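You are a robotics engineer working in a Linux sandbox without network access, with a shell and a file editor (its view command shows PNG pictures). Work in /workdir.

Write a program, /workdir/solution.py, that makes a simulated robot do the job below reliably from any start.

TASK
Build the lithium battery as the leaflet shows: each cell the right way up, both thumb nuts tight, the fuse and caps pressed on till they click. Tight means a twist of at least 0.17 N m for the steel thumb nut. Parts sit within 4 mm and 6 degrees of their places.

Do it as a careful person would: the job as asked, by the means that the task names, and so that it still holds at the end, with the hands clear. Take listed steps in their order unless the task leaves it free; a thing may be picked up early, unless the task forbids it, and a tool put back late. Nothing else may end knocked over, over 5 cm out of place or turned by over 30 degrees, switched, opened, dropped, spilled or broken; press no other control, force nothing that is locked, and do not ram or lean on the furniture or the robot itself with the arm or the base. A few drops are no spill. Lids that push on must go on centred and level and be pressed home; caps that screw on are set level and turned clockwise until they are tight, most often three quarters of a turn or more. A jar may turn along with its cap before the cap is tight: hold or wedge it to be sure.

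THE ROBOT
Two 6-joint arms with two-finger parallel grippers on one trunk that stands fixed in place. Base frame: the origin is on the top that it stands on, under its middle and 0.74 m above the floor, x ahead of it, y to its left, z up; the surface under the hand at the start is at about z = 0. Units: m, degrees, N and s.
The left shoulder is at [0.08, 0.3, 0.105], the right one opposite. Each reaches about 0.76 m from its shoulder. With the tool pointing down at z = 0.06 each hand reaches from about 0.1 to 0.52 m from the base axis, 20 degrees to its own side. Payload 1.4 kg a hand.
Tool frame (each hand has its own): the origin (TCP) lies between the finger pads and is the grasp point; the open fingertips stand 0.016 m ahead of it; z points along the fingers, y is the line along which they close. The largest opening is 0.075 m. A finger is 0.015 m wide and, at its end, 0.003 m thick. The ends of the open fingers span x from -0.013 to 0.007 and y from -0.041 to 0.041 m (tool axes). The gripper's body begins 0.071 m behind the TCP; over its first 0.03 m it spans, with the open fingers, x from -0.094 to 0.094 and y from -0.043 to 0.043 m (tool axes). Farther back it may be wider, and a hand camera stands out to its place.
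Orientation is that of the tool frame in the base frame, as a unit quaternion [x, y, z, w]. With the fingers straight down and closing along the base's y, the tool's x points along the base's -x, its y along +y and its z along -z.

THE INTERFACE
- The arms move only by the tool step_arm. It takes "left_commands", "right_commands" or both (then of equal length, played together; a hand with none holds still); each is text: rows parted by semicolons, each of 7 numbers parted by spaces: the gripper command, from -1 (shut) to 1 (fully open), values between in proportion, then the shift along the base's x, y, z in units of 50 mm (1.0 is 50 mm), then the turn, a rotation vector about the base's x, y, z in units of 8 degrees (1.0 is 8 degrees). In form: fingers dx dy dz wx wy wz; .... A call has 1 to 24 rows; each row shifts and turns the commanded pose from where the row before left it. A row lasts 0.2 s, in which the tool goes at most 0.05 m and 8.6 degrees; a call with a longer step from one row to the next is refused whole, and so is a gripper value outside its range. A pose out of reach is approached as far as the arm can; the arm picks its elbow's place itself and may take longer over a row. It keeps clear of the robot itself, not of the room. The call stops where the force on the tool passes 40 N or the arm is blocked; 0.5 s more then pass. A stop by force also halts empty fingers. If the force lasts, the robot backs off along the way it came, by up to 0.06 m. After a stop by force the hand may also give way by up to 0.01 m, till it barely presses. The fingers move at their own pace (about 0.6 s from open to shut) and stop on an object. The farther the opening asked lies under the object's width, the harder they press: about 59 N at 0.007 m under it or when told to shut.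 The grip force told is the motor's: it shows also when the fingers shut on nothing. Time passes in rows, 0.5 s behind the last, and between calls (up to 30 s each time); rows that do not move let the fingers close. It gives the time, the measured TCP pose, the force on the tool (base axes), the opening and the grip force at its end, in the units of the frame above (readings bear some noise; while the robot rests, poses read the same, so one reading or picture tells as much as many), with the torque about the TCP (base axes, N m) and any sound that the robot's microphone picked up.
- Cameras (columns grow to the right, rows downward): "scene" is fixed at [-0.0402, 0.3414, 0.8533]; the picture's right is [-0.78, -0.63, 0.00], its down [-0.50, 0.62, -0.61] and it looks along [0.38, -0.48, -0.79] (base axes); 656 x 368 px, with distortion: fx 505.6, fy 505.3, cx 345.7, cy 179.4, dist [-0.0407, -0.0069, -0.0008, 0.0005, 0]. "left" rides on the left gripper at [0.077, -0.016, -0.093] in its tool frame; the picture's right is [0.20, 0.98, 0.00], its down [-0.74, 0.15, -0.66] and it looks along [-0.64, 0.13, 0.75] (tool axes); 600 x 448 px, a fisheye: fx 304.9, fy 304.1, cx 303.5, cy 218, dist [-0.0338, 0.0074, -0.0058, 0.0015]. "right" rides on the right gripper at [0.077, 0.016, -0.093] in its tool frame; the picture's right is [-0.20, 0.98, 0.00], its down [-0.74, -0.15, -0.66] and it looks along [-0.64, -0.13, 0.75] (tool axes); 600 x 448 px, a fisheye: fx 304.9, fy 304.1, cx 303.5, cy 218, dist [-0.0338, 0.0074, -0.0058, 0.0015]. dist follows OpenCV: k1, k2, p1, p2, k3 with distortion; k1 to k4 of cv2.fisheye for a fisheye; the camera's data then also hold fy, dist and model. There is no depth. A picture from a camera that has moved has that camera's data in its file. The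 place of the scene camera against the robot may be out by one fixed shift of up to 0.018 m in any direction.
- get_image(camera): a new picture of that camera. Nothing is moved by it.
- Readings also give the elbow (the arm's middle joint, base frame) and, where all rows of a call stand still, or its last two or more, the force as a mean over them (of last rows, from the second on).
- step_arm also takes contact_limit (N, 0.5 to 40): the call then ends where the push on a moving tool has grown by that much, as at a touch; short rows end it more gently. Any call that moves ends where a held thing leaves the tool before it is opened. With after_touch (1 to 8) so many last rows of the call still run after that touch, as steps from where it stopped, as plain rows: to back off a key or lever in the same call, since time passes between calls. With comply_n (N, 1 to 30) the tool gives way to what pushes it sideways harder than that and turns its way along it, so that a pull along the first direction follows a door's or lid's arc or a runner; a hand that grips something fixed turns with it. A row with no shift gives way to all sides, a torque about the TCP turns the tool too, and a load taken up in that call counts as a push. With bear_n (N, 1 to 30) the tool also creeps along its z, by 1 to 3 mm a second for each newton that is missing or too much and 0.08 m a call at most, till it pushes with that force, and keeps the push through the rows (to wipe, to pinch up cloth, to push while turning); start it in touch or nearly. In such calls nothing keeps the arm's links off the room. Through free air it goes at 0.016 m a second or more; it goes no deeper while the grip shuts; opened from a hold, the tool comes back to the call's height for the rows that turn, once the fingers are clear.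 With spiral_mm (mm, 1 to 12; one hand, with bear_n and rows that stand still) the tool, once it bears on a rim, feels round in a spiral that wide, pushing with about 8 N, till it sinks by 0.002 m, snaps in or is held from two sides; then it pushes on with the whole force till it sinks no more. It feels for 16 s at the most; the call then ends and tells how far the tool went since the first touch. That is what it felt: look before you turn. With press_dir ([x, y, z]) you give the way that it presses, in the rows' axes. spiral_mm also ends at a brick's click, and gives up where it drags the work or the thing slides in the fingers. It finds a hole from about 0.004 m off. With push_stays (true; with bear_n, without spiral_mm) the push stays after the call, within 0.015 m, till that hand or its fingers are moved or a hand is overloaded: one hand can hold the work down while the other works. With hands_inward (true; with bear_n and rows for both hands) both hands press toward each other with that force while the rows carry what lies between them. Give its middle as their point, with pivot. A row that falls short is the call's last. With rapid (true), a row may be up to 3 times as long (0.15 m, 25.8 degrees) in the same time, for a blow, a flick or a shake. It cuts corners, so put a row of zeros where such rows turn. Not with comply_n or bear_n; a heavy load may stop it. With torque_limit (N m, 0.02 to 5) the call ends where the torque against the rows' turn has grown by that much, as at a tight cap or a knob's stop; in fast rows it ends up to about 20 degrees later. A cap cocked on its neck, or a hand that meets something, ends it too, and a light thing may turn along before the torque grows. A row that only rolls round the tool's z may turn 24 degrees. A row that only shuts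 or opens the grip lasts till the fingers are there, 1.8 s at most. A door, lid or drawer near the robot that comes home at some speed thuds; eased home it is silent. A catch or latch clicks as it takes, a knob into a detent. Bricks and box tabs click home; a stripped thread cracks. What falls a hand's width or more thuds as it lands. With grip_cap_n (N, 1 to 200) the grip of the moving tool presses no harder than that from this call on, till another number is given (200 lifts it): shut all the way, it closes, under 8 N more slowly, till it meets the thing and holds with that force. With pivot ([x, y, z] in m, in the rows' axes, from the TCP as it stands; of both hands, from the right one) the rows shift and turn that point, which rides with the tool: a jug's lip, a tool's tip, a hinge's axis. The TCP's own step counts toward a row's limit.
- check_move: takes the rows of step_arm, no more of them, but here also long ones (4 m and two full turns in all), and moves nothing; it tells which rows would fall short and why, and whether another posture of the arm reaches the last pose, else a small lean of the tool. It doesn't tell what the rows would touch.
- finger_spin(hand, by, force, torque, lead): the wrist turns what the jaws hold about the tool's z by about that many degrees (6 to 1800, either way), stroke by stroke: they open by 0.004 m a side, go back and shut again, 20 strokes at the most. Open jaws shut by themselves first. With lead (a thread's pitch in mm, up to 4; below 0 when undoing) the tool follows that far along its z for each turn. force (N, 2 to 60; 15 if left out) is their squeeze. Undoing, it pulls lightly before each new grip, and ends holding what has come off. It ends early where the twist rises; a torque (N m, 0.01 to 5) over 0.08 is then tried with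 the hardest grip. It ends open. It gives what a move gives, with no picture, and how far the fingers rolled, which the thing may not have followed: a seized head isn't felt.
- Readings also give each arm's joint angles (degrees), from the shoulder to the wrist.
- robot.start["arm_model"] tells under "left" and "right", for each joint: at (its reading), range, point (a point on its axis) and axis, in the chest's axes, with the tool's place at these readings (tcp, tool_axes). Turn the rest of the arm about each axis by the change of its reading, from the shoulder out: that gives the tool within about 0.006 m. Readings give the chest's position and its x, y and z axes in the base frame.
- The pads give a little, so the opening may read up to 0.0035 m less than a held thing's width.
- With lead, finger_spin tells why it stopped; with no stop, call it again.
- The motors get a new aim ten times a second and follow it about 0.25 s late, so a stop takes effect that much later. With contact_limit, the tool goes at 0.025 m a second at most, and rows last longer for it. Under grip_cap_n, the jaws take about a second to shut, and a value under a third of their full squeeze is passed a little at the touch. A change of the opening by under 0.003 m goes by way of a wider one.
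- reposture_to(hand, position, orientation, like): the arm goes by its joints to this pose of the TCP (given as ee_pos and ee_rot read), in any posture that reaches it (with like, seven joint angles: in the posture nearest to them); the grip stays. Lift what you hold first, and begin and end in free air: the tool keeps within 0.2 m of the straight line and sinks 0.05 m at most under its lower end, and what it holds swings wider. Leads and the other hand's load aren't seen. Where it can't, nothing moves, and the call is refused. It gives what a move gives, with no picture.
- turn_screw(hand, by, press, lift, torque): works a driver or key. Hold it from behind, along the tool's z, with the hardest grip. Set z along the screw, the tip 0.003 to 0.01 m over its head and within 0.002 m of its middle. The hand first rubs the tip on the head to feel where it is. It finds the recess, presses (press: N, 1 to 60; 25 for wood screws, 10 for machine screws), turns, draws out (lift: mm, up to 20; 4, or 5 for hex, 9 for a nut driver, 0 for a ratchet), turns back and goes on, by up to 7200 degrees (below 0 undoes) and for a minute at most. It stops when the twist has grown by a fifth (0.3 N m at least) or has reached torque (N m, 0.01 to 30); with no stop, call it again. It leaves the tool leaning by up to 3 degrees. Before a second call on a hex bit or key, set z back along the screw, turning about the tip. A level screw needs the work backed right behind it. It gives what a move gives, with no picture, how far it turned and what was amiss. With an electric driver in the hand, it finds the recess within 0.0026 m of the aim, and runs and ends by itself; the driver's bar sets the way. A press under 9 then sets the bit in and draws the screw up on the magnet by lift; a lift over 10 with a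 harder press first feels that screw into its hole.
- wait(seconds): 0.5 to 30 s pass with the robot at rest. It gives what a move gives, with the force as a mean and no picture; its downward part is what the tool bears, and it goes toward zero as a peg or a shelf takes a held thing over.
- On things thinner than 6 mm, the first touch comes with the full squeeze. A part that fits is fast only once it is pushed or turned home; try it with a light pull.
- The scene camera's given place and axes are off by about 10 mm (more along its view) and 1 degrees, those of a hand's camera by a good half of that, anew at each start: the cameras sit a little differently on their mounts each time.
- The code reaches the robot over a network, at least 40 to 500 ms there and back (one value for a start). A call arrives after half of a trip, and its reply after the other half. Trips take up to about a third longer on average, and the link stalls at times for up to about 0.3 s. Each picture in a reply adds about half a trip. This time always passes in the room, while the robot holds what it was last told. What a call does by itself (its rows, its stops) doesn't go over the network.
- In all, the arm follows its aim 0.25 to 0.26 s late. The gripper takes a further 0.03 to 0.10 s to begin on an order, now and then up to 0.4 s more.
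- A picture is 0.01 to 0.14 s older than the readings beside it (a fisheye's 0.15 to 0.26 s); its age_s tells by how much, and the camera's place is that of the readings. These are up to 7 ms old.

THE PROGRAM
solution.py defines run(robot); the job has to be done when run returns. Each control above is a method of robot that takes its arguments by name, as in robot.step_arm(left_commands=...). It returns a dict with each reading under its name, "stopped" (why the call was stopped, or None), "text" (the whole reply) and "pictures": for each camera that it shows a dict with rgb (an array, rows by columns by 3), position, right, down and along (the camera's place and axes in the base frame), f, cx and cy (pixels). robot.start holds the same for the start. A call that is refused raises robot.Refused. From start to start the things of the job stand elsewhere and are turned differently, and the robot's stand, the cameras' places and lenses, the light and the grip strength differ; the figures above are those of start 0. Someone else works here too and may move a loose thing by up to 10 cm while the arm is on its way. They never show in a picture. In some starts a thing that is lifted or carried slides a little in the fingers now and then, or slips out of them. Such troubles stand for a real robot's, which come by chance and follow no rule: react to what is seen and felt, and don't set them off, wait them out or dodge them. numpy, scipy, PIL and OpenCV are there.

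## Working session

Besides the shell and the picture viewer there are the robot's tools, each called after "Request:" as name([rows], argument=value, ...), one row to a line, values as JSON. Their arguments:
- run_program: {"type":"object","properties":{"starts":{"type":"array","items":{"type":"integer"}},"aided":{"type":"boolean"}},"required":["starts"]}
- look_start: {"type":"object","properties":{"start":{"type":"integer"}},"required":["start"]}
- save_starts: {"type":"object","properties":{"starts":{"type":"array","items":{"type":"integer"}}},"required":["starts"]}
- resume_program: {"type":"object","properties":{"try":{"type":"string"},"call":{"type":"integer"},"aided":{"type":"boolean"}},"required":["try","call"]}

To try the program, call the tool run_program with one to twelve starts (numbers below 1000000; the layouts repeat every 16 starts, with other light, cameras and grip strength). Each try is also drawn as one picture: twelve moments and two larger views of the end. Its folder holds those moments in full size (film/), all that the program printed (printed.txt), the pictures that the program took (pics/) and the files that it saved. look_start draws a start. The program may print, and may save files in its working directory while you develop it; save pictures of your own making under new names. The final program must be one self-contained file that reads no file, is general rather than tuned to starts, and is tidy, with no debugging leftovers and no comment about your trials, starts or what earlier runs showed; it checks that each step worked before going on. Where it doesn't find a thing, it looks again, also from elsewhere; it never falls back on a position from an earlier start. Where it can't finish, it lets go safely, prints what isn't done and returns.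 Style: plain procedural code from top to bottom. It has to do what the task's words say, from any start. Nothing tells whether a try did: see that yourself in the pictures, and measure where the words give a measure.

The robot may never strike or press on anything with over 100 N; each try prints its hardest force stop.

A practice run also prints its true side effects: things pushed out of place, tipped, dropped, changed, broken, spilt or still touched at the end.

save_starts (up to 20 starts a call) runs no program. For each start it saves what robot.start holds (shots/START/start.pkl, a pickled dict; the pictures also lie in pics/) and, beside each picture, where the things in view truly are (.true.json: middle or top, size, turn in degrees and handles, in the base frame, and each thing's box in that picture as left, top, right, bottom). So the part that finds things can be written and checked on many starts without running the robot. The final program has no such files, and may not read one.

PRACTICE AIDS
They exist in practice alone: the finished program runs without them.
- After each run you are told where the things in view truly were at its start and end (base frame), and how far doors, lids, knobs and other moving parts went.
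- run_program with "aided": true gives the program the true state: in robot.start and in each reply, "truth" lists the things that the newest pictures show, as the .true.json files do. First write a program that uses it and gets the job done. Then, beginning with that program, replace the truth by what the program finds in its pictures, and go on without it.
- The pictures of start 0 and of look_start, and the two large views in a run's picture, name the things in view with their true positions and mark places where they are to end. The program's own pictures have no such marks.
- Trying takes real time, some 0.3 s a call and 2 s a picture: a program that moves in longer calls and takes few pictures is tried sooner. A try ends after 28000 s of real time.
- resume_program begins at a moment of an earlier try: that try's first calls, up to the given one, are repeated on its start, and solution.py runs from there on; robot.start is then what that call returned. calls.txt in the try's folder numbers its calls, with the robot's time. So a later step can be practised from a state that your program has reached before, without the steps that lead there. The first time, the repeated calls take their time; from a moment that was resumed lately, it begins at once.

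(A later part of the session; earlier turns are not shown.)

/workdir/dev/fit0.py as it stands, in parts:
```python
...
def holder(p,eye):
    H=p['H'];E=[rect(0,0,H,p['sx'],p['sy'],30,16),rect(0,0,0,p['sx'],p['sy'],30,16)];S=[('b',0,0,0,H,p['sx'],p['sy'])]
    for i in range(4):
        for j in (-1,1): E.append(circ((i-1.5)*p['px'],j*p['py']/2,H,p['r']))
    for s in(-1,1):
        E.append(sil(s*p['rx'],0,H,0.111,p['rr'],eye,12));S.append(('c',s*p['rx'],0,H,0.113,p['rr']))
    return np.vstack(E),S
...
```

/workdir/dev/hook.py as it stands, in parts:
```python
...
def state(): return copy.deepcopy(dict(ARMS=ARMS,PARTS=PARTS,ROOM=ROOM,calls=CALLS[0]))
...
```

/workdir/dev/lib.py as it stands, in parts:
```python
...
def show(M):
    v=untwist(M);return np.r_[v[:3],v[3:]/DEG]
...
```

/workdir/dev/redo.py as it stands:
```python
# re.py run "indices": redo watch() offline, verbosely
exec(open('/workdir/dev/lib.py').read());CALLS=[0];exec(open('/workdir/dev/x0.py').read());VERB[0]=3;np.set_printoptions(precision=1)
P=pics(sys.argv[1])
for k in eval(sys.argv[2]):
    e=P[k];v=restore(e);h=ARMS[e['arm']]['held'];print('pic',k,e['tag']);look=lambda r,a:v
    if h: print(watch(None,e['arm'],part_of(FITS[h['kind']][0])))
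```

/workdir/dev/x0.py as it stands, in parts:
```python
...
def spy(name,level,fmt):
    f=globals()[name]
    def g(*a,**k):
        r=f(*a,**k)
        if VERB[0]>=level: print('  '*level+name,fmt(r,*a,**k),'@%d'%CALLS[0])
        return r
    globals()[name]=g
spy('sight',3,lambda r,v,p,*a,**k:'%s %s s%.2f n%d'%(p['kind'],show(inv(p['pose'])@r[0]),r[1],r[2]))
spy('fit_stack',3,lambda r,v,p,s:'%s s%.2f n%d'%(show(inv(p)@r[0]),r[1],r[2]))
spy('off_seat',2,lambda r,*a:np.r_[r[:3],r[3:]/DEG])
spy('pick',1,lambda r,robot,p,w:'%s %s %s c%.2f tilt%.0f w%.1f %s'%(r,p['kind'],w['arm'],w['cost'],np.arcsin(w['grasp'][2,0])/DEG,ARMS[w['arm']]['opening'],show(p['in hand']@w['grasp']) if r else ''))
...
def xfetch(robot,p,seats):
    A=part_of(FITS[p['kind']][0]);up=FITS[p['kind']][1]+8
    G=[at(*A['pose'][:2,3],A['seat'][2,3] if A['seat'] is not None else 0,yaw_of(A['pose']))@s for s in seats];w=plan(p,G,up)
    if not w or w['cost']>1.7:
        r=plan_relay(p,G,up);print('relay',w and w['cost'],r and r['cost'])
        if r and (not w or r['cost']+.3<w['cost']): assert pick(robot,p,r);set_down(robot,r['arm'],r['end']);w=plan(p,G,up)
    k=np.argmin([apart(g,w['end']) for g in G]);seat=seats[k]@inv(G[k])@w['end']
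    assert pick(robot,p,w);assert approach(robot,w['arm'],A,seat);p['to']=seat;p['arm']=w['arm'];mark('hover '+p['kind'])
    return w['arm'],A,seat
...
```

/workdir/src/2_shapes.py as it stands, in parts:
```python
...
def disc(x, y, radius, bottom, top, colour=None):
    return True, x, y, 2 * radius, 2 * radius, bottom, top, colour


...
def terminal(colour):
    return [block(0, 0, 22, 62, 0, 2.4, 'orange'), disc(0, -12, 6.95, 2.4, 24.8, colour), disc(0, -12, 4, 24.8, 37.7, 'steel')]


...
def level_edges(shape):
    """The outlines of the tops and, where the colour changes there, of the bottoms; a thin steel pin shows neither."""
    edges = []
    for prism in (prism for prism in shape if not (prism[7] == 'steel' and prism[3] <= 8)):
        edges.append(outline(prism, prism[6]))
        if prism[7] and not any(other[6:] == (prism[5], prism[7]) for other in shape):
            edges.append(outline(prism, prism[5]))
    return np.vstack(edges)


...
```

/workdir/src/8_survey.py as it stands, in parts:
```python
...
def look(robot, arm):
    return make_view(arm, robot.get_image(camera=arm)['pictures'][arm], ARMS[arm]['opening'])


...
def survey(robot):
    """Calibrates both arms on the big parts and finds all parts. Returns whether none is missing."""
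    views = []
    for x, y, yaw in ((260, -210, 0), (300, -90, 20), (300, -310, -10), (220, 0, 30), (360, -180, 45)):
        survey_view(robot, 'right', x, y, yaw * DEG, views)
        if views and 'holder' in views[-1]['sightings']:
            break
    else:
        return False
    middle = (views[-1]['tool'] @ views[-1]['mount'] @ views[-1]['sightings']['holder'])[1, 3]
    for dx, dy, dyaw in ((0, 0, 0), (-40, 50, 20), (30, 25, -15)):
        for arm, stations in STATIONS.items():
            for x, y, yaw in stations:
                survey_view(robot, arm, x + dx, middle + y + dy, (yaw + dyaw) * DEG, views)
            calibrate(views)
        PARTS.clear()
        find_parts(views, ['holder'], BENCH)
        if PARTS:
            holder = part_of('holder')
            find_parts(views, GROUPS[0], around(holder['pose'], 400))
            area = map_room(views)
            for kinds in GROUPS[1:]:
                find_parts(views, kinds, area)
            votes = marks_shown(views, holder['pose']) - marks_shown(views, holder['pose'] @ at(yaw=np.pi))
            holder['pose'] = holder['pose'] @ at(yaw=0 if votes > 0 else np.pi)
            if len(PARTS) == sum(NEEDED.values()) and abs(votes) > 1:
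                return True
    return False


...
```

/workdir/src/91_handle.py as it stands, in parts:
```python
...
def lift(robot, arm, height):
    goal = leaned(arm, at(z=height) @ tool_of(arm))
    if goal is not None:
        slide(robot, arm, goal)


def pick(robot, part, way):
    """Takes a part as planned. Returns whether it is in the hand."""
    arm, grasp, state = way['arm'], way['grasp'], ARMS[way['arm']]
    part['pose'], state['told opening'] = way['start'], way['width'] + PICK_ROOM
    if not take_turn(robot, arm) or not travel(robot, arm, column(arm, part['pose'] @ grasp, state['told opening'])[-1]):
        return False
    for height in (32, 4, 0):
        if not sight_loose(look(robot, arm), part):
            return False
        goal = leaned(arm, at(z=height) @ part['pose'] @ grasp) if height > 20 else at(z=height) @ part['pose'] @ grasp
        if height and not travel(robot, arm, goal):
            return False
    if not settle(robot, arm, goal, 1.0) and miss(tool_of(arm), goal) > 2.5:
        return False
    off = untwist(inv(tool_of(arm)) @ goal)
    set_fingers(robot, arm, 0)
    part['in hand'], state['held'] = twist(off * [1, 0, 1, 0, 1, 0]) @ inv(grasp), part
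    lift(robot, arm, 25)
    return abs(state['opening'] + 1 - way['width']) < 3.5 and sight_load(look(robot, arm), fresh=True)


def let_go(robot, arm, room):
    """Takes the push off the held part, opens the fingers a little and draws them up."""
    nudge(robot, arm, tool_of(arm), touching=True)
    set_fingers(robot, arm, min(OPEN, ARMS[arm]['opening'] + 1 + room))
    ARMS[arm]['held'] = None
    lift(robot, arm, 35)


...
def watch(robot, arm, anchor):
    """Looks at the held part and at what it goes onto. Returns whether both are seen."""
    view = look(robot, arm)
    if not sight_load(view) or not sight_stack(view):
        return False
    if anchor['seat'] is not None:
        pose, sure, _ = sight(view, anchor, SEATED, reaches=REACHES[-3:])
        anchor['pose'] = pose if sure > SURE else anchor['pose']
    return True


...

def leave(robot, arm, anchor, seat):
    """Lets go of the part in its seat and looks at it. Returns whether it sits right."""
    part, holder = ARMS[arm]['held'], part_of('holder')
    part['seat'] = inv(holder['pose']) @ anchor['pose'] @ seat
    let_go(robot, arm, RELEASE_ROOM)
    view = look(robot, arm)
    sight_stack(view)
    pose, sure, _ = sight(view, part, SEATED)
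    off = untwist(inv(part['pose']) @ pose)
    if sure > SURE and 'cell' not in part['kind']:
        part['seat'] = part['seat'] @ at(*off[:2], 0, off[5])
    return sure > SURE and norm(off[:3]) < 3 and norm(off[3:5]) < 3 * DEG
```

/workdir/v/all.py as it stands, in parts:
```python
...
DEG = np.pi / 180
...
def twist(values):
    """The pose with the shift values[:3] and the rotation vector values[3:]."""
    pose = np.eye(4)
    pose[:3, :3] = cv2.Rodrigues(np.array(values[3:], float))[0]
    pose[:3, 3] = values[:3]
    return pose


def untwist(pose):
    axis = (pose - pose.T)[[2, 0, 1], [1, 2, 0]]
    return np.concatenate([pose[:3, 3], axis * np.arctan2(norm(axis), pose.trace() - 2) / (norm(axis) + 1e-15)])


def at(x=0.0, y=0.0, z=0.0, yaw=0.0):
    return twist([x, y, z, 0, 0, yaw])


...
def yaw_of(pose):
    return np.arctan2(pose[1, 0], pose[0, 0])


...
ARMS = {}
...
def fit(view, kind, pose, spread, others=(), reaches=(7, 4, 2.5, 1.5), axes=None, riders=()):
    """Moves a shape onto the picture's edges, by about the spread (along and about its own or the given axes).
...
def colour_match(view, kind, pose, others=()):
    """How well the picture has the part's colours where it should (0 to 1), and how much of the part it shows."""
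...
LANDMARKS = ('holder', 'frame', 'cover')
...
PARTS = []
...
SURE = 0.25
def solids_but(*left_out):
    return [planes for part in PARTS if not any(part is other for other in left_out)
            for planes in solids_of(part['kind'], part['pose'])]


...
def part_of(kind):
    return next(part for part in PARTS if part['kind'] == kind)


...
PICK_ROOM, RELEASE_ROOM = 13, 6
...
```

View /workdir/v/a.png

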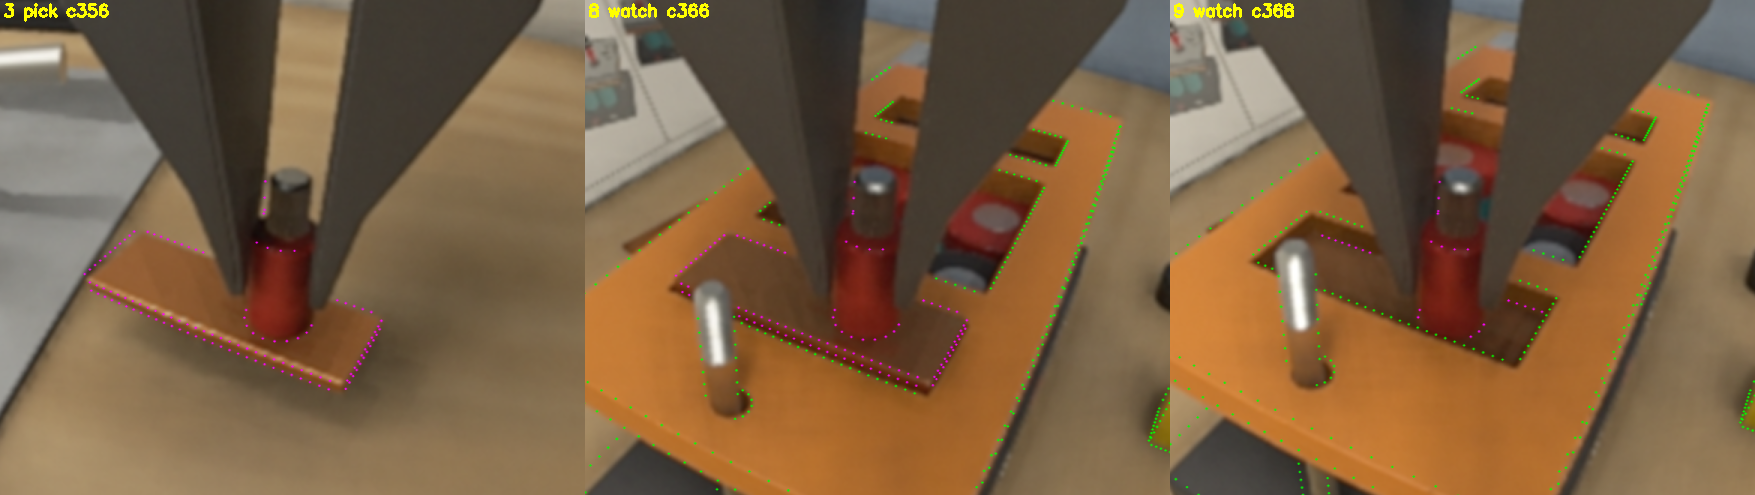

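```bash
cd /workdir; export OMP_NUM_THREADS=1; cat > src/90_track.py <<'E'


# ---------------------------------------------------------------- keeping track of the parts

# How far a part may be from where it is believed to be: on the bench, in its seat, in the fingers, or as seen from
# an arm that is pushed aside.
NEAR = np.array([5, 5, 0.3, 0.15 * DEG, 0.15 * DEG, 4 * DEG])
SEATED = np.array([0.3, 0.3, 0.03, 0.01 * DEG, 0.01 * DEG, 0.3 * DEG])
GRIPPED = np.array([0.3, 0.3, 0.3, 0.1 * DEG, 0.4 * DEG, 0.5 * DEG])
SLIPPED = np.array([3, 0.3, 3, 0.3 * DEG, 6 * DEG, 3 * DEG])
SHAKEN = np.array([5, 5, 5, 0.3 * DEG, 0.3 * DEG, 0.5 * DEG])
REACHES = (10, 7, 4, 2.5, 1.5)


def level(pose):
    return at(*pose[:3, 3], yaw_of(pose))


def sight(view, part, spread, axes=None, reaches=REACHES, borne=()):
    """Fits a part, with any parts borne by it, near where it is believed to be.

    Returns its pose, the share of the edges that are found there, and the number of edges in sight.
    """
    others, start = solids_but(part, *borne), part['pose']
    within = [(other['kind'], inv(start) @ other['pose']) for other in borne]
    fits = [fit(view, part['kind'], start, spread, others, reaches[first:], axes, within) for first in range(0, len(reaches) - 1, 2)]
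    return max(fits, key=lambda found: found[1] * found[2])


def seated():
    return [part for part in PARTS if part['seat'] is not None]


def top_of_stack():
    """The uppermost of the big parts that are built in."""
    return next(part for part in map(part_of, LANDMARKS[::-1]) if part['seat'] is not None)


def move_stack(top, pose):
    base = pose @ inv(top['seat'])
    for part in seated():
        part['pose'] = base @ part['seat']


def sight_stack(view):
    """Measures where the battery stands, by its top. Returns whether it is seen where it should be."""
    top = top_of_stack()
    cells = [part for part in seated() if part is not top] if top['kind'] == 'holder' else []
    pose, support, count = sight(view, top, SHAKEN, view['tool'], (20, 14, *REACHES), cells)
    if support > 0.42 and count > 60:
        move_stack(top, pose)
    return support > 0.42 and count > 60


def sight_load(view, fresh=False):
    """Measures how the held part sits in the fingers, if it is freshly taken or has slid. Returns whether it is there."""
    part, tool = ARMS[view['arm']]['held'], view['tool']
    if abs(view['opening'] + 1.2 - part['width']) > 3.5:
        return False
    part['pose'] = tool @ part['in hand']
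    pose, support, count = sight(view, part, GRIPPED, tool) if fresh else sight(view, part, GRIPPED / 10, tool, REACHES[-2:])
    slid, new_support, new_count = sight(view, part, SLIPPED, tool, (20, 14, *REACHES))
    if new_support > 0.4 and new_support * new_count > 1.3 * support * count + 8:
        pose, fresh = slid, True
    if fresh:
        part.update({'pose': pose, 'in hand': inv(tool) @ pose})
    return True


def sight_loose(view, part):
    """Measures where a part stands on the bench. Returns whether it is there."""
    part['pose'] = at(*part['pose'][:2, 3], 0, yaw_of(part['pose']))
    pose, support, _ = sight(view, part, NEAR)
    there = support * np.sqrt(colour_match(view, part['kind'], pose, solids_but(part))[0]) > SURE
    if there:
        part['pose'] = level(pose)
    return there
E
python3 - <<'E'
p='src/91_handle.py';s=open(p).read()
s=s.replace("""    part['in hand'], state['held'] = twist(off * [1, 0, 1, 0, 1, 0]) @ inv(grasp), part
    lift(robot, arm, 25)
    return abs(state['opening'] + 1 - way['width']) < 3.5 and sight_load(look(robot, arm), fresh=True)""","""    part.update({'in hand': twist(off * [1, 0, 1, 0, 1, 0]) @ inv(grasp), 'width': way['width']})
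    state['held'] = part
    lift(robot, arm, 25)
    return sight_load(look(robot, arm), fresh=True)""")
s=s.replace("""    if anchor['seat'] is not None:
        pose, sure, _ = sight(view, anchor, SEATED, reaches=REACHES[-3:])
        anchor['pose'] = pose if sure > SURE else anchor['pose']
""","""    if anchor is not top_of_stack():
        pose, support, _ = sight(view, anchor, SEATED, reaches=REACHES[-3:])
        anchor['pose'] = pose if support > 0.4 else anchor['pose']
""")
a=s.index('def leave')
s=s[:a]+'''def leave(robot, arm, anchor, seat):
    """Lets go of the part in its seat and looks at it. Returns whether it sits right."""
    part = ARMS[arm]['held']
    part.update(seat=anchor['seat'] @ seat, pose=anchor['pose'] @ seat)
    let_go(robot, arm, RELEASE_ROOM)
    view = look(robot, arm)
    if not sight_stack(view):
        return False
    if part is top_of_stack():
        base = untwist(inv(level(anchor['pose'])) @ anchor['pose'])
        return abs(anchor['pose'][2, 3]) < 3 and norm(base[3:]) < 2 * DEG
    pose, support, _ = sight(view, part, GRIPPED)
    off = untwist(inv(part['pose']) @ pose)
    return support > 0.35 and norm(off[:3]) < 3 and norm(off[3:5]) < 3 * DEG
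'''
open(p,'w').write(s)
p='src/2_shapes.py';s=open(p).read()
s=s.replace("""where the colour changes there, of the bottoms; a thin steel pin shows neither.\"\"\"
    edges = []
    for prism in (prism for prism in shape if not (prism[7] == 'steel' and prism[3] <= 8)):
""","""where the colour changes there, of the bottoms; the thin rods show neither.\"\"\"
    edges = []
    for prism in (prism for prism in shape if prism[3] > 6):
""").replace("disc(0, -12, 4, 24.8, 37.7, 'steel')","disc(0, -12, 3.85, 24.8, 37.6, 'steel')")
open(p,'w').write(s)
p='src/8_survey.py';s=open(p).read()
s=s.replace("""            holder['pose'] = holder['pose'] @ at(yaw=0 if votes > 0 else np.pi)
""","""            holder.update(pose=holder['pose'] @ at(yaw=0 if votes > 0 else np.pi), seat=at())
""")
open(p,'w').write(s)
p='dev/x0.py';s=open(p).read()
s=s.replace("spy('fit_stack',3,lambda r,v,p,s:'%s s%.2f n%d'%(show(inv(p)@r[0]),r[1],r[2]))\n","").replace("A['seat'][2,3] if A['seat'] is not None else 0","A['seat'][2,3]")
open(p,'w').write(s)
p='dev/redo.py';s=open(p).read()
s=s.replace("    if h: print","    part_of('holder')['seat']=at()\n    if h: h.setdefault('width',ARMS[e['arm']]['opening']+1.2);print(sight_load(v,True)) if e['tag']=='pick' else print")
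open(p,'w').write(s)
E
python3 dev/redo.py 022 "[3,4,5,-2,-1]"
```

```text
pic 3 pick
      sight red link [ 0.3  0.4  0.4  0.  -0.2  0.1] s0.54 n146 @0
      sight red link [ 3.7  1.4 -3.4  0.4 -0.8  0.3] s0.66 n146 @0
True
pic 4 watch
      sight red link [ 0. -0.  0.  0. -0. -0.] s0.32 n146 @0
      sight red link [ 2.5  0.4 -2.3 -0.6  1.3  0.3] s0.54 n143 @0
      sight frame [ 0.2 -2.2 -0.5 -0.5 -0.2  0.2] s0.91 n389 @0
True
pic 5 watch
      sight red link [-0. -0. -0. -0.  0.  0.] s0.49 n140 @0
      sight red link [-0.4 -0.1 -0.   0.2  0.1 -0.6] s0.51 n141 @0
      sight frame [ 0.1  0.9  0.7 -0.1 -0.   0.1] s0.78 n297 @0
True
pic -2 watch
      sight red link [-0. -0. -0. -0.  0.  0.] s0.44 n130 @0
      sight red link [-1.3 -0.7  0.1  0.8 -3.4  0.2] s0.60 n132 @0
      sight frame [ 0.1 -0.2  0.  -0.2  0.  -0.2] s0.78 n287 @0
True
pic -1 watch
      sight red link [-0. -0. -0. -0.  0.  0.] s0.30 n44 @0
      sight red link [ 1.5  0.5  2.4  2.5 -9.8  0.8] s0.35 n51 @0
      sight frame [-1.1 -0.9 -0.4 -0.3  0.2 -0.2] s0.78 n306 @0
True
```

```bash
cd /workdir; ls; wc -l src/*.py dev/*.py
```

```text
dev
pics
runs
shots
solution.py
src
start0
v
   118 src/1_geometry.py
   203 src/2_shapes.py
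   208 src/3_vision.py
    64 src/4_calib.py
   112 src/5_find.py
   127 src/6_motion.py
   199 src/7_plan.py
    86 src/8_survey.py
    77 src/90_track.py
   140 src/91_handle.py
    83 dev/base.py
    43 dev/dims.py
    47 dev/e1.py
    69 dev/e10.py
    21 dev/e2.py
    16 dev/e3.py
    17 dev/e4.py
    22 dev/e5.py
    13 dev/e6.py
    41 dev/e7.py
    30 dev/e8.py
    83 dev/e9.py
   175 dev/fit0.py
    36 dev/hook.py
    37 dev/kin.py
    31 dev/lib.py
    10 dev/mk.py
     7 dev/redo.py
    15 dev/sheet.py
     8 dev/t1.py
    27 dev/t10.py
    12 dev/t2.py
    18 dev/t3.py
    18 dev/t4.py
    13 dev/t5.py
    16 dev/t6.py
    10 dev/t7.py
    18 dev/t8.py
    19 dev/t9.py
    19 dev/vw.py
    24 dev/x0.py
  2332 total
```

```bash
cd /workdir; cat src/1_geometry.py src/2_shapes.py
```

```text
"""Builds the lithium battery of the leaflet.

Every part is found by fitting its shape to the edges in a hand camera's picture. The same fit
tells how a part sits in the fingers and where its seat is, so that each part is steered in by
sight and then checked. Lengths are in mm and angles in radians; a pose is a 4 x 4 matrix.
"""
import itertools

import cv2
import numpy as np
from numpy.linalg import inv, norm
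from scipy.optimize import least_squares
from scipy.spatial import ConvexHull
from scipy.spatial.transform import Rotation

DEG = np.pi / 180


# ---------------------------------------------------------------- poses

def twist(values):
    """The pose with the shift values[:3] and the rotation vector values[3:]."""
    pose = np.eye(4)
    pose[:3, :3] = cv2.Rodrigues(np.array(values[3:], float))[0]
    pose[:3, 3] = values[:3]
    return pose


def untwist(pose):
    axis = (pose - pose.T)[[2, 0, 1], [1, 2, 0]]
    return np.concatenate([pose[:3, 3], axis * np.arctan2(norm(axis), pose.trace() - 2) / (norm(axis) + 1e-15)])


def at(x=0.0, y=0.0, z=0.0, yaw=0.0):
    return twist([x, y, z, 0, 0, yaw])


def turn(x=0.0, y=0.0, z=0.0):
    return twist([0, 0, 0, x, y, z])


def carry(pose, points):
    return np.asarray(points, float) @ pose[:3, :3].T + pose[:3, 3]


def yaw_of(pose):
    return np.arctan2(pose[1, 0], pose[0, 0])


def apart(first, second):
    """The level distance between two poses."""
    return norm(first[:2, 3] - second[:2, 3])


# ---------------------------------------------------------------- arms

SIDE = {'left': 1, 'right': -1}
UPPER_ARM, FOREARM, WRIST, HAND, CRANK, FOREARM_BEND = 264.0, 252.2, 74.0, 166.3, 44.0, 13.76 * DEG
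LOWEST = np.array([-148, -88, 20, -88, -88, -118]) * DEG
HIGHEST = np.array([148, 118, 175, 88, 88, 118]) * DEG
DOWN = turn(y=np.pi)
OPEN = 75.0
GIVEN_MOUNT = {'right': twist([77.5, 16.1, -93.5, -29.51 * DEG, -36.21 * DEG, 96.79 * DEG])}
GIVEN_MOUNT['left'] = np.diag([1, -1, 1, 1]) @ GIVEN_MOUNT['right'] @ np.diag([-1, 1, 1, 1])

# For each arm: its calibration, its last command and reading, and what it holds.
ARMS = {}


def foot(arm):
    return np.array([60.0, 300.0 * SIDE[arm], 105.0])


def forward(arm, joints):
    """The tool's pose at six joint angles."""
    pose = at(*foot(arm), joints[0]) @ twist([20, 0, 0, 0, joints[1], 0])
    pose = pose @ twist([0, 0, UPPER_ARM, 0, joints[2] - FOREARM_BEND, 0])
    pose = pose @ twist([0, 0, FOREARM, 0, joints[3] + FOREARM_BEND, 0])
    return pose @ twist([0, 0, WRIST, joints[4], 0, 0]) @ turn(z=joints[5]) @ at(CRANK, 0, HAND)


def inverse(arm, pose):
    """The joint angles for a tool pose; out of reach, those of the stretched arm."""
    wrist = carry(pose, [-CRANK, 0, -HAND]) - foot(arm)
    swing = np.arctan2(wrist[1], wrist[0])
    axes = turn(z=-swing)[:3, :3] @ pose[:3, :3]
    pitch = np.arctan2(axes[0, 2], axes[2, 2]) % (2 * np.pi)
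    out = np.hypot(wrist[0], wrist[1]) - 20 - WRIST * np.sin(pitch)
    up = wrist[2] - WRIST * np.cos(pitch)
    elbow = np.arccos(np.clip((out ** 2 + up ** 2 - UPPER_ARM ** 2 - FOREARM ** 2) / (2 * UPPER_ARM * FOREARM), -1, 1))
    shoulder = np.arctan2(out, up) - np.arctan2(FOREARM * np.sin(elbow), UPPER_ARM + FOREARM * np.cos(elbow))
    elbow += FOREARM_BEND
    return np.array([swing, shoulder, elbow, pitch - shoulder - elbow,
                     -np.arcsin(np.clip(axes[1, 2], -1, 1)), np.arctan2(axes[1, 0], axes[1, 1])])


def joint_errors(errors, joints):
    """True minus read joint angles: a fixed offset each, and the sag under the arm's weight."""
    wrist = 0.14 * np.sin(joints[1:4].sum())
    elbow = wrist + 0.48 * np.sin(joints[1] + joints[2] - FOREARM_BEND)
    shoulder = elbow + 0.79 * np.sin(joints[1])
    return errors[:6] + [0, errors[6] * shoulder, errors[7] * elbow, 0, 0, 0]


def tool_at(arm, joints):
    """Where the tool truly is when the joints read so."""
    return forward(arm, joints + joint_errors(ARMS[arm]['errors'], joints))


def joints_for(arm, pose):
    """What the joints read when the tool truly has this pose."""
    joints = inverse(arm, pose)
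    return joints - joint_errors(ARMS[arm]['errors'], joints)


def leeway(joints):
    return min((joints - LOWEST).min(), (HIGHEST - joints).min())


# ---------------------------------------------------------------- shapes
# A part is a list of upright prisms (round?, x, y, width, depth, bottom, top, colour); a prism
# without colour is a hole. X runs from the battery's plus end to its minus end and Y from its
# marked side to its back.

def block(x, y, width, depth, bottom, top, colour=None):
    return False, x, y, width, depth, bottom, top, colour


def disc(x, y, radius, bottom, top, colour=None):
    return True, x, y, 2 * radius, 2 * radius, bottom, top, colour


def cell(upper, lower):
    return [disc(0, 0, 16, 61.7, 69.5, upper), disc(0, 0, 16, 8.6, 61.7, 'teal'), disc(0, 0, 16, 0.5, 8.6, lower),
            disc(0, 0, 7, 69.5, 70, 'steel')]


def terminal(colour):
    return [block(0, 0, 22, 62, 0, 2.4, 'orange'), disc(0, -12, 6.95, 2.4, 24.8, colour), disc(0, -12, 3.85, 24.8, 37.6, 'steel')]


def cap(colour):
    return [disc(0, 0, 10.35, 0.4, 16.1, colour), disc(0, 0, 8.65, 16.1, 17.9, colour)]


COLOURS = ('unseen', 'black', 'bench', 'grey', 'teal', 'green', 'red', 'orange', 'yellow', 'steel')
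COLUMNS, ROWS, RODS = (-54, -18, 18, 54), (-22, 22), (-86, 86)
SHAPES = {
    'holder': [block(0, 0, 194.1, 94.7, 0, 26, 'black')] + [disc(x, 0, 3, 26, 113, 'steel') for x in RODS]
              + [disc(x, y, 16.55, 6, 26) for x in COLUMNS for y in ROWS],
    'plus cell': cell('red', 'black'),
    'minus cell': cell('black', 'red'),
    'frame': [block(0, 0, 195.3, 95.5, 0, 9, 'orange'), block(0, 0, 60, 64, 0, 9), block(-54, 0, 24, 64, 0, 9),
              block(54, 0, 24, 64, 0, 9)] + [disc(x, 0, 4, 0, 9) for x in RODS],
    'red link': terminal('red'),
    'black link': terminal('black'),
    'wide link': [block(0, 0, 58, 62, 0, 2.4, 'orange'), block(0, 0, 40, 26, 2.4, 4, 'green'),
                  block(0, 0, 27.5, 15.5, 4, 16.6, 'black')],
    'cover': [block(0, 0, 195.5, 95.6, 0, 14.7, 'grey'), block(0, 23.7, 51.3, 11.8, 14.7, 30.4, 'grey'),
              block(0, -20, 27.7, 22.6, 14.7, 22.6, 'black'), block(0, -20, 23.2, 18.2, 14.7, 22.6)]
             + [disc(x, -12, 9.45, 0, 14.7) for x in (-54, 54)] + [disc(x, 0, 3.95, 0, 14.7) for x in RODS],
    'nut': [disc(0, 0, 11.7, 5.3, 17, 'steel'), disc(0, 0, 3.75, 0, 17)],
    'fuse': [block(0, 0, 21.5, 16.5, 1.5, 27, 'yellow'), block(0, 0, 18.4, 12.2, 27, 27.1, 'grey')],
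    'red cap': cap('red'),
    'black cap': cap('black'),
}
# The turn about its upright axis after which a part looks the same; 0 for a round part.
PERIOD = dict.fromkeys(SHAPES, 0.0)
PERIOD.update(dict.fromkeys(['holder', 'frame', 'wide link', 'fuse'], np.pi))
PERIOD.update(dict.fromkeys(['red link', 'black link', 'cover'], 2 * np.pi))
# A finger's sections along the tool's z: (z, least x, greatest x, thickness).
FINGER = ((16, -6.5, 7.3, 2.6), (-13, -26.6, 8.5, 6.8), (-48, -50.5, 9.5, 20.3), (-71, -66, 10, 26))
PALM, CAMERA, WRIST_BODY = block(-42, 0, 104, 112, -110, -58), block(45, 0, 118, 72, -128, -86), block(-44, 0, 70, 70, -230, -110)


def line(start, end, step=3.5):
    """Samples along an edge: rows of a point and the edge's direction."""
    start, span = np.array(start, float), np.subtract(end, start)
    count = max(2, round(norm(span) / step))
    shares = 0.03 + 0.94 * (np.arange(count) + 0.5) / count
    return np.hstack([start + shares[:, None] * span, np.tile(span / norm(span), (count, 1))])


def corners(prism, z):
    is_round, x, y, width, depth = prism[:5]
    if is_round:
        angles = np.arange(16) * np.pi / 8
        return np.c_[x + width / 2 * np.cos(angles), y + width / 2 * np.sin(angles), np.full(16, z)]
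    return np.array([[x + i * width / 2, y + j * depth / 2, z] for i, j in ((-1, -1), (1, -1), (1, 1), (-1, 1))])


def outline(prism, z):
    is_round, x, y, width, depth = prism[:5]
    if is_round:
        angles = np.linspace(0, 2 * np.pi, int(12 + width / 2), endpoint=False)
        cos, sin = np.cos(angles), np.sin(angles)
        return np.c_[x + width / 2 * cos, y + width / 2 * sin, z + 0 * cos, -sin, cos, 0 * cos]
    points = corners(prism, z)
    return np.vstack([line(points[i - 1], points[i], 1.8 + width / 80) for i in range(4)])


def level_edges(shape):
    """The outlines of the tops and, where the colour changes there, of the bottoms; the thin rods show neither."""
    edges = []
    for prism in (prism for prism in shape if prism[3] > 6):
        edges.append(outline(prism, prism[6]))
        if prism[7] and not any(other[6:] == (prism[5], prism[7]) for other in shape):
            edges.append(outline(prism, prism[5]))
    return np.vstack(edges)


def upright_edges(shape, eye):
    """The corners of the blocks and the contours of the discs, as seen from the eye."""
    edges = []
    for prism in shape:
        is_round, x, y, width, _, bottom, top, colour = prism
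        if not colour or top - bottom < 5:
            continue
        feet = corners(prism, 0)
        if is_round:
            aside = np.arccos(min(1.0, width / 2 / np.hypot(eye[0] - x, eye[1] - y)))
            angles = np.arctan2(eye[1] - y, eye[0] - x) + np.array([-aside, aside])
            feet = np.c_[x + width / 2 * np.cos(angles), y + width / 2 * np.sin(angles), [0, 0]]
        edges += [line(point + [0, 0, bottom + 1], point + [0, 0, top - 1]) for point in feet]
    return np.vstack(edges)


def finger_edges():
    edges = []
    for side, (near, far) in itertools.product((-1, 1), zip(FINGER[:2], FINGER[1:3])):
        edges.append(line(*[(high, side * (OPEN / 2 + thick), z) for z, _, high, thick in (near, far)], 2.5))
        edges.append(line(*[(low, side * OPEN / 2, z) for z, low, _, _ in (near, far)], 2.5))
        if near is FINGER[0]:
            edges.append(line((near[1], side * OPEN / 2, near[0]), (near[2], side * OPEN / 2, near[0]), 1.5))
    return np.vstack(edges)


def level_grid(xs, ys, z):
    return np.stack(np.broadcast_arrays(xs[:, None], ys[None, :], z), axis=-1)


def gap(prism, points):
    """How far the points lie outside the prism's outline, seen from above."""
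    offsets = np.abs(points[..., :2] - prism[1:3])
    if prism[0]:
        return norm(offsets, axis=-1) - prism[3] / 2
    return (offsets - np.divide(prism[3:5], 2)).max(axis=-1)


def on_top(shape, prism, points):
    """Which points lie on the bare top of one of a shape's prisms."""
    return np.all([gap(prism, points) < -0.5]
                  + [gap(other, points) > 0.5 for other in shape if other is not prism and other[5] <= prism[6] <= other[6]
                     and (not other[7] or other[6] > prism[6])], axis=0)


def skin(shape):
    """Points on a shape's tops and sides, the same drawn in a little from the contours, and their colours."""
    points, inner, colours = [], [], []
    for prism in (prism for prism in shape if prism[7]):
        _, x, y, width, depth, bottom, top, colour = prism
        step = 2 + width / 100
        grid = level_grid(x + np.arange(1 - width / 2, width / 2, step), y + np.arange(1 - depth / 2, depth / 2, step), top)
        sides = [outline(prism, z)[:, :3] for z in np.linspace(bottom + 1, top - 1, int((top - bottom) / 3.5) + 1)]
        points.append(np.vstack([grid[on_top(shape, prism, grid)]] + sides * (top - bottom > 3)))
        inner.append(points[-1] - (points[-1] - [x, y, 0]) * [3 / width, 3 / depth, 0])
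        colours += [COLOURS.index(colour)] * len(points[-1])
    return np.vstack(points), np.vstack(inner), np.array(colours)


def faces(points):
    """The planes (normal, offset) that bound the points' convex hull."""
    return np.unique(ConvexHull(points).equations.round(5), axis=0)


def prism_faces(prism):
    return faces(np.vstack([corners(prism, prism[5]), corners(prism, prism[6])]))


def finger_faces(side, near, far):
    return faces([(x, side * y, z) for z, low, high, thick in (near, far) for x in (low, high) for y in (0, thick)])


EDGES = {kind: level_edges(shape) for kind, shape in SHAPES.items()}
EDGES['plus cell'] = EDGES['minus cell'] = np.vstack([outline(disc(0, 0, radius, z, z), z) for radius, z in (
    (15.8, 0.8), (16, 8.6), (16, 61.7), (15.5, 69.8), (6.85, 70))])
SKINS = {kind: skin(shape) for kind, shape in SHAPES.items()}
SOLIDS = {kind: [prism_faces(prism) for prism in shape if prism[7]] for kind, shape in SHAPES.items()}
SOLIDS['plus cell'] = SOLIDS['minus cell'] = [prism_faces(disc(0, 0, 16, 0.5, 69.8))]
SOLIDS['frame'] = ([prism_faces(block(0, y, 195.3, 15.8, 0, 9)) for y in (-39.9, 39.9)]
                   + [prism_faces(block(side * x, 0, width, 70, 0, 9)) for side in (-1, 1) for x, width in ((36, 12), (81.8, 31.6))])
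FINGER_SOLIDS = [(side, finger_faces(side, near, far)) for side in (-1, 1) for near, far in zip(FINGER, FINGER[1:])]
BODY_SOLIDS = [prism_faces(prism) for prism in (PALM, WRIST_BODY, CAMERA)]
FINGER_EDGES = finger_edges()


def solids_of(kind, pose):
    back = inv(pose)
    return [planes @ back for planes in SOLIDS[kind]]


def hand_solids(tool, opening):
    """The fingers, the palm, the wrist and, last, the camera."""
    back = inv(tool)
    fingers = [planes @ at(y=-side * opening / 2) for side, planes in FINGER_SOLIDS]
    return [planes @ back for planes in fingers + BODY_SOLIDS]


def entry(planes, eye, points, grown=0.0):
    """The share of the way from the eye to each point at which a solid is met; inf for a miss."""
    height = planes[:, :3] @ eye + planes[:, 3] - grown
    slope = (points - eye) @ planes[:, :3].T
    share = -height / np.where(np.abs(slope) < 1e-9, 1e-9, slope)
    enters = np.where(slope < -1e-9, share, 0).max(axis=1)
    leaves = np.where(slope < -1e-9, np.inf, share).min(axis=1)
    return np.where(enters < leaves, enters, np.inf)


def hidden(solids, eye, points, grown):
    return np.any([entry(planes, eye, points, grown) < 1 for planes in solids] + [np.zeros(len(points))], axis=0)
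```

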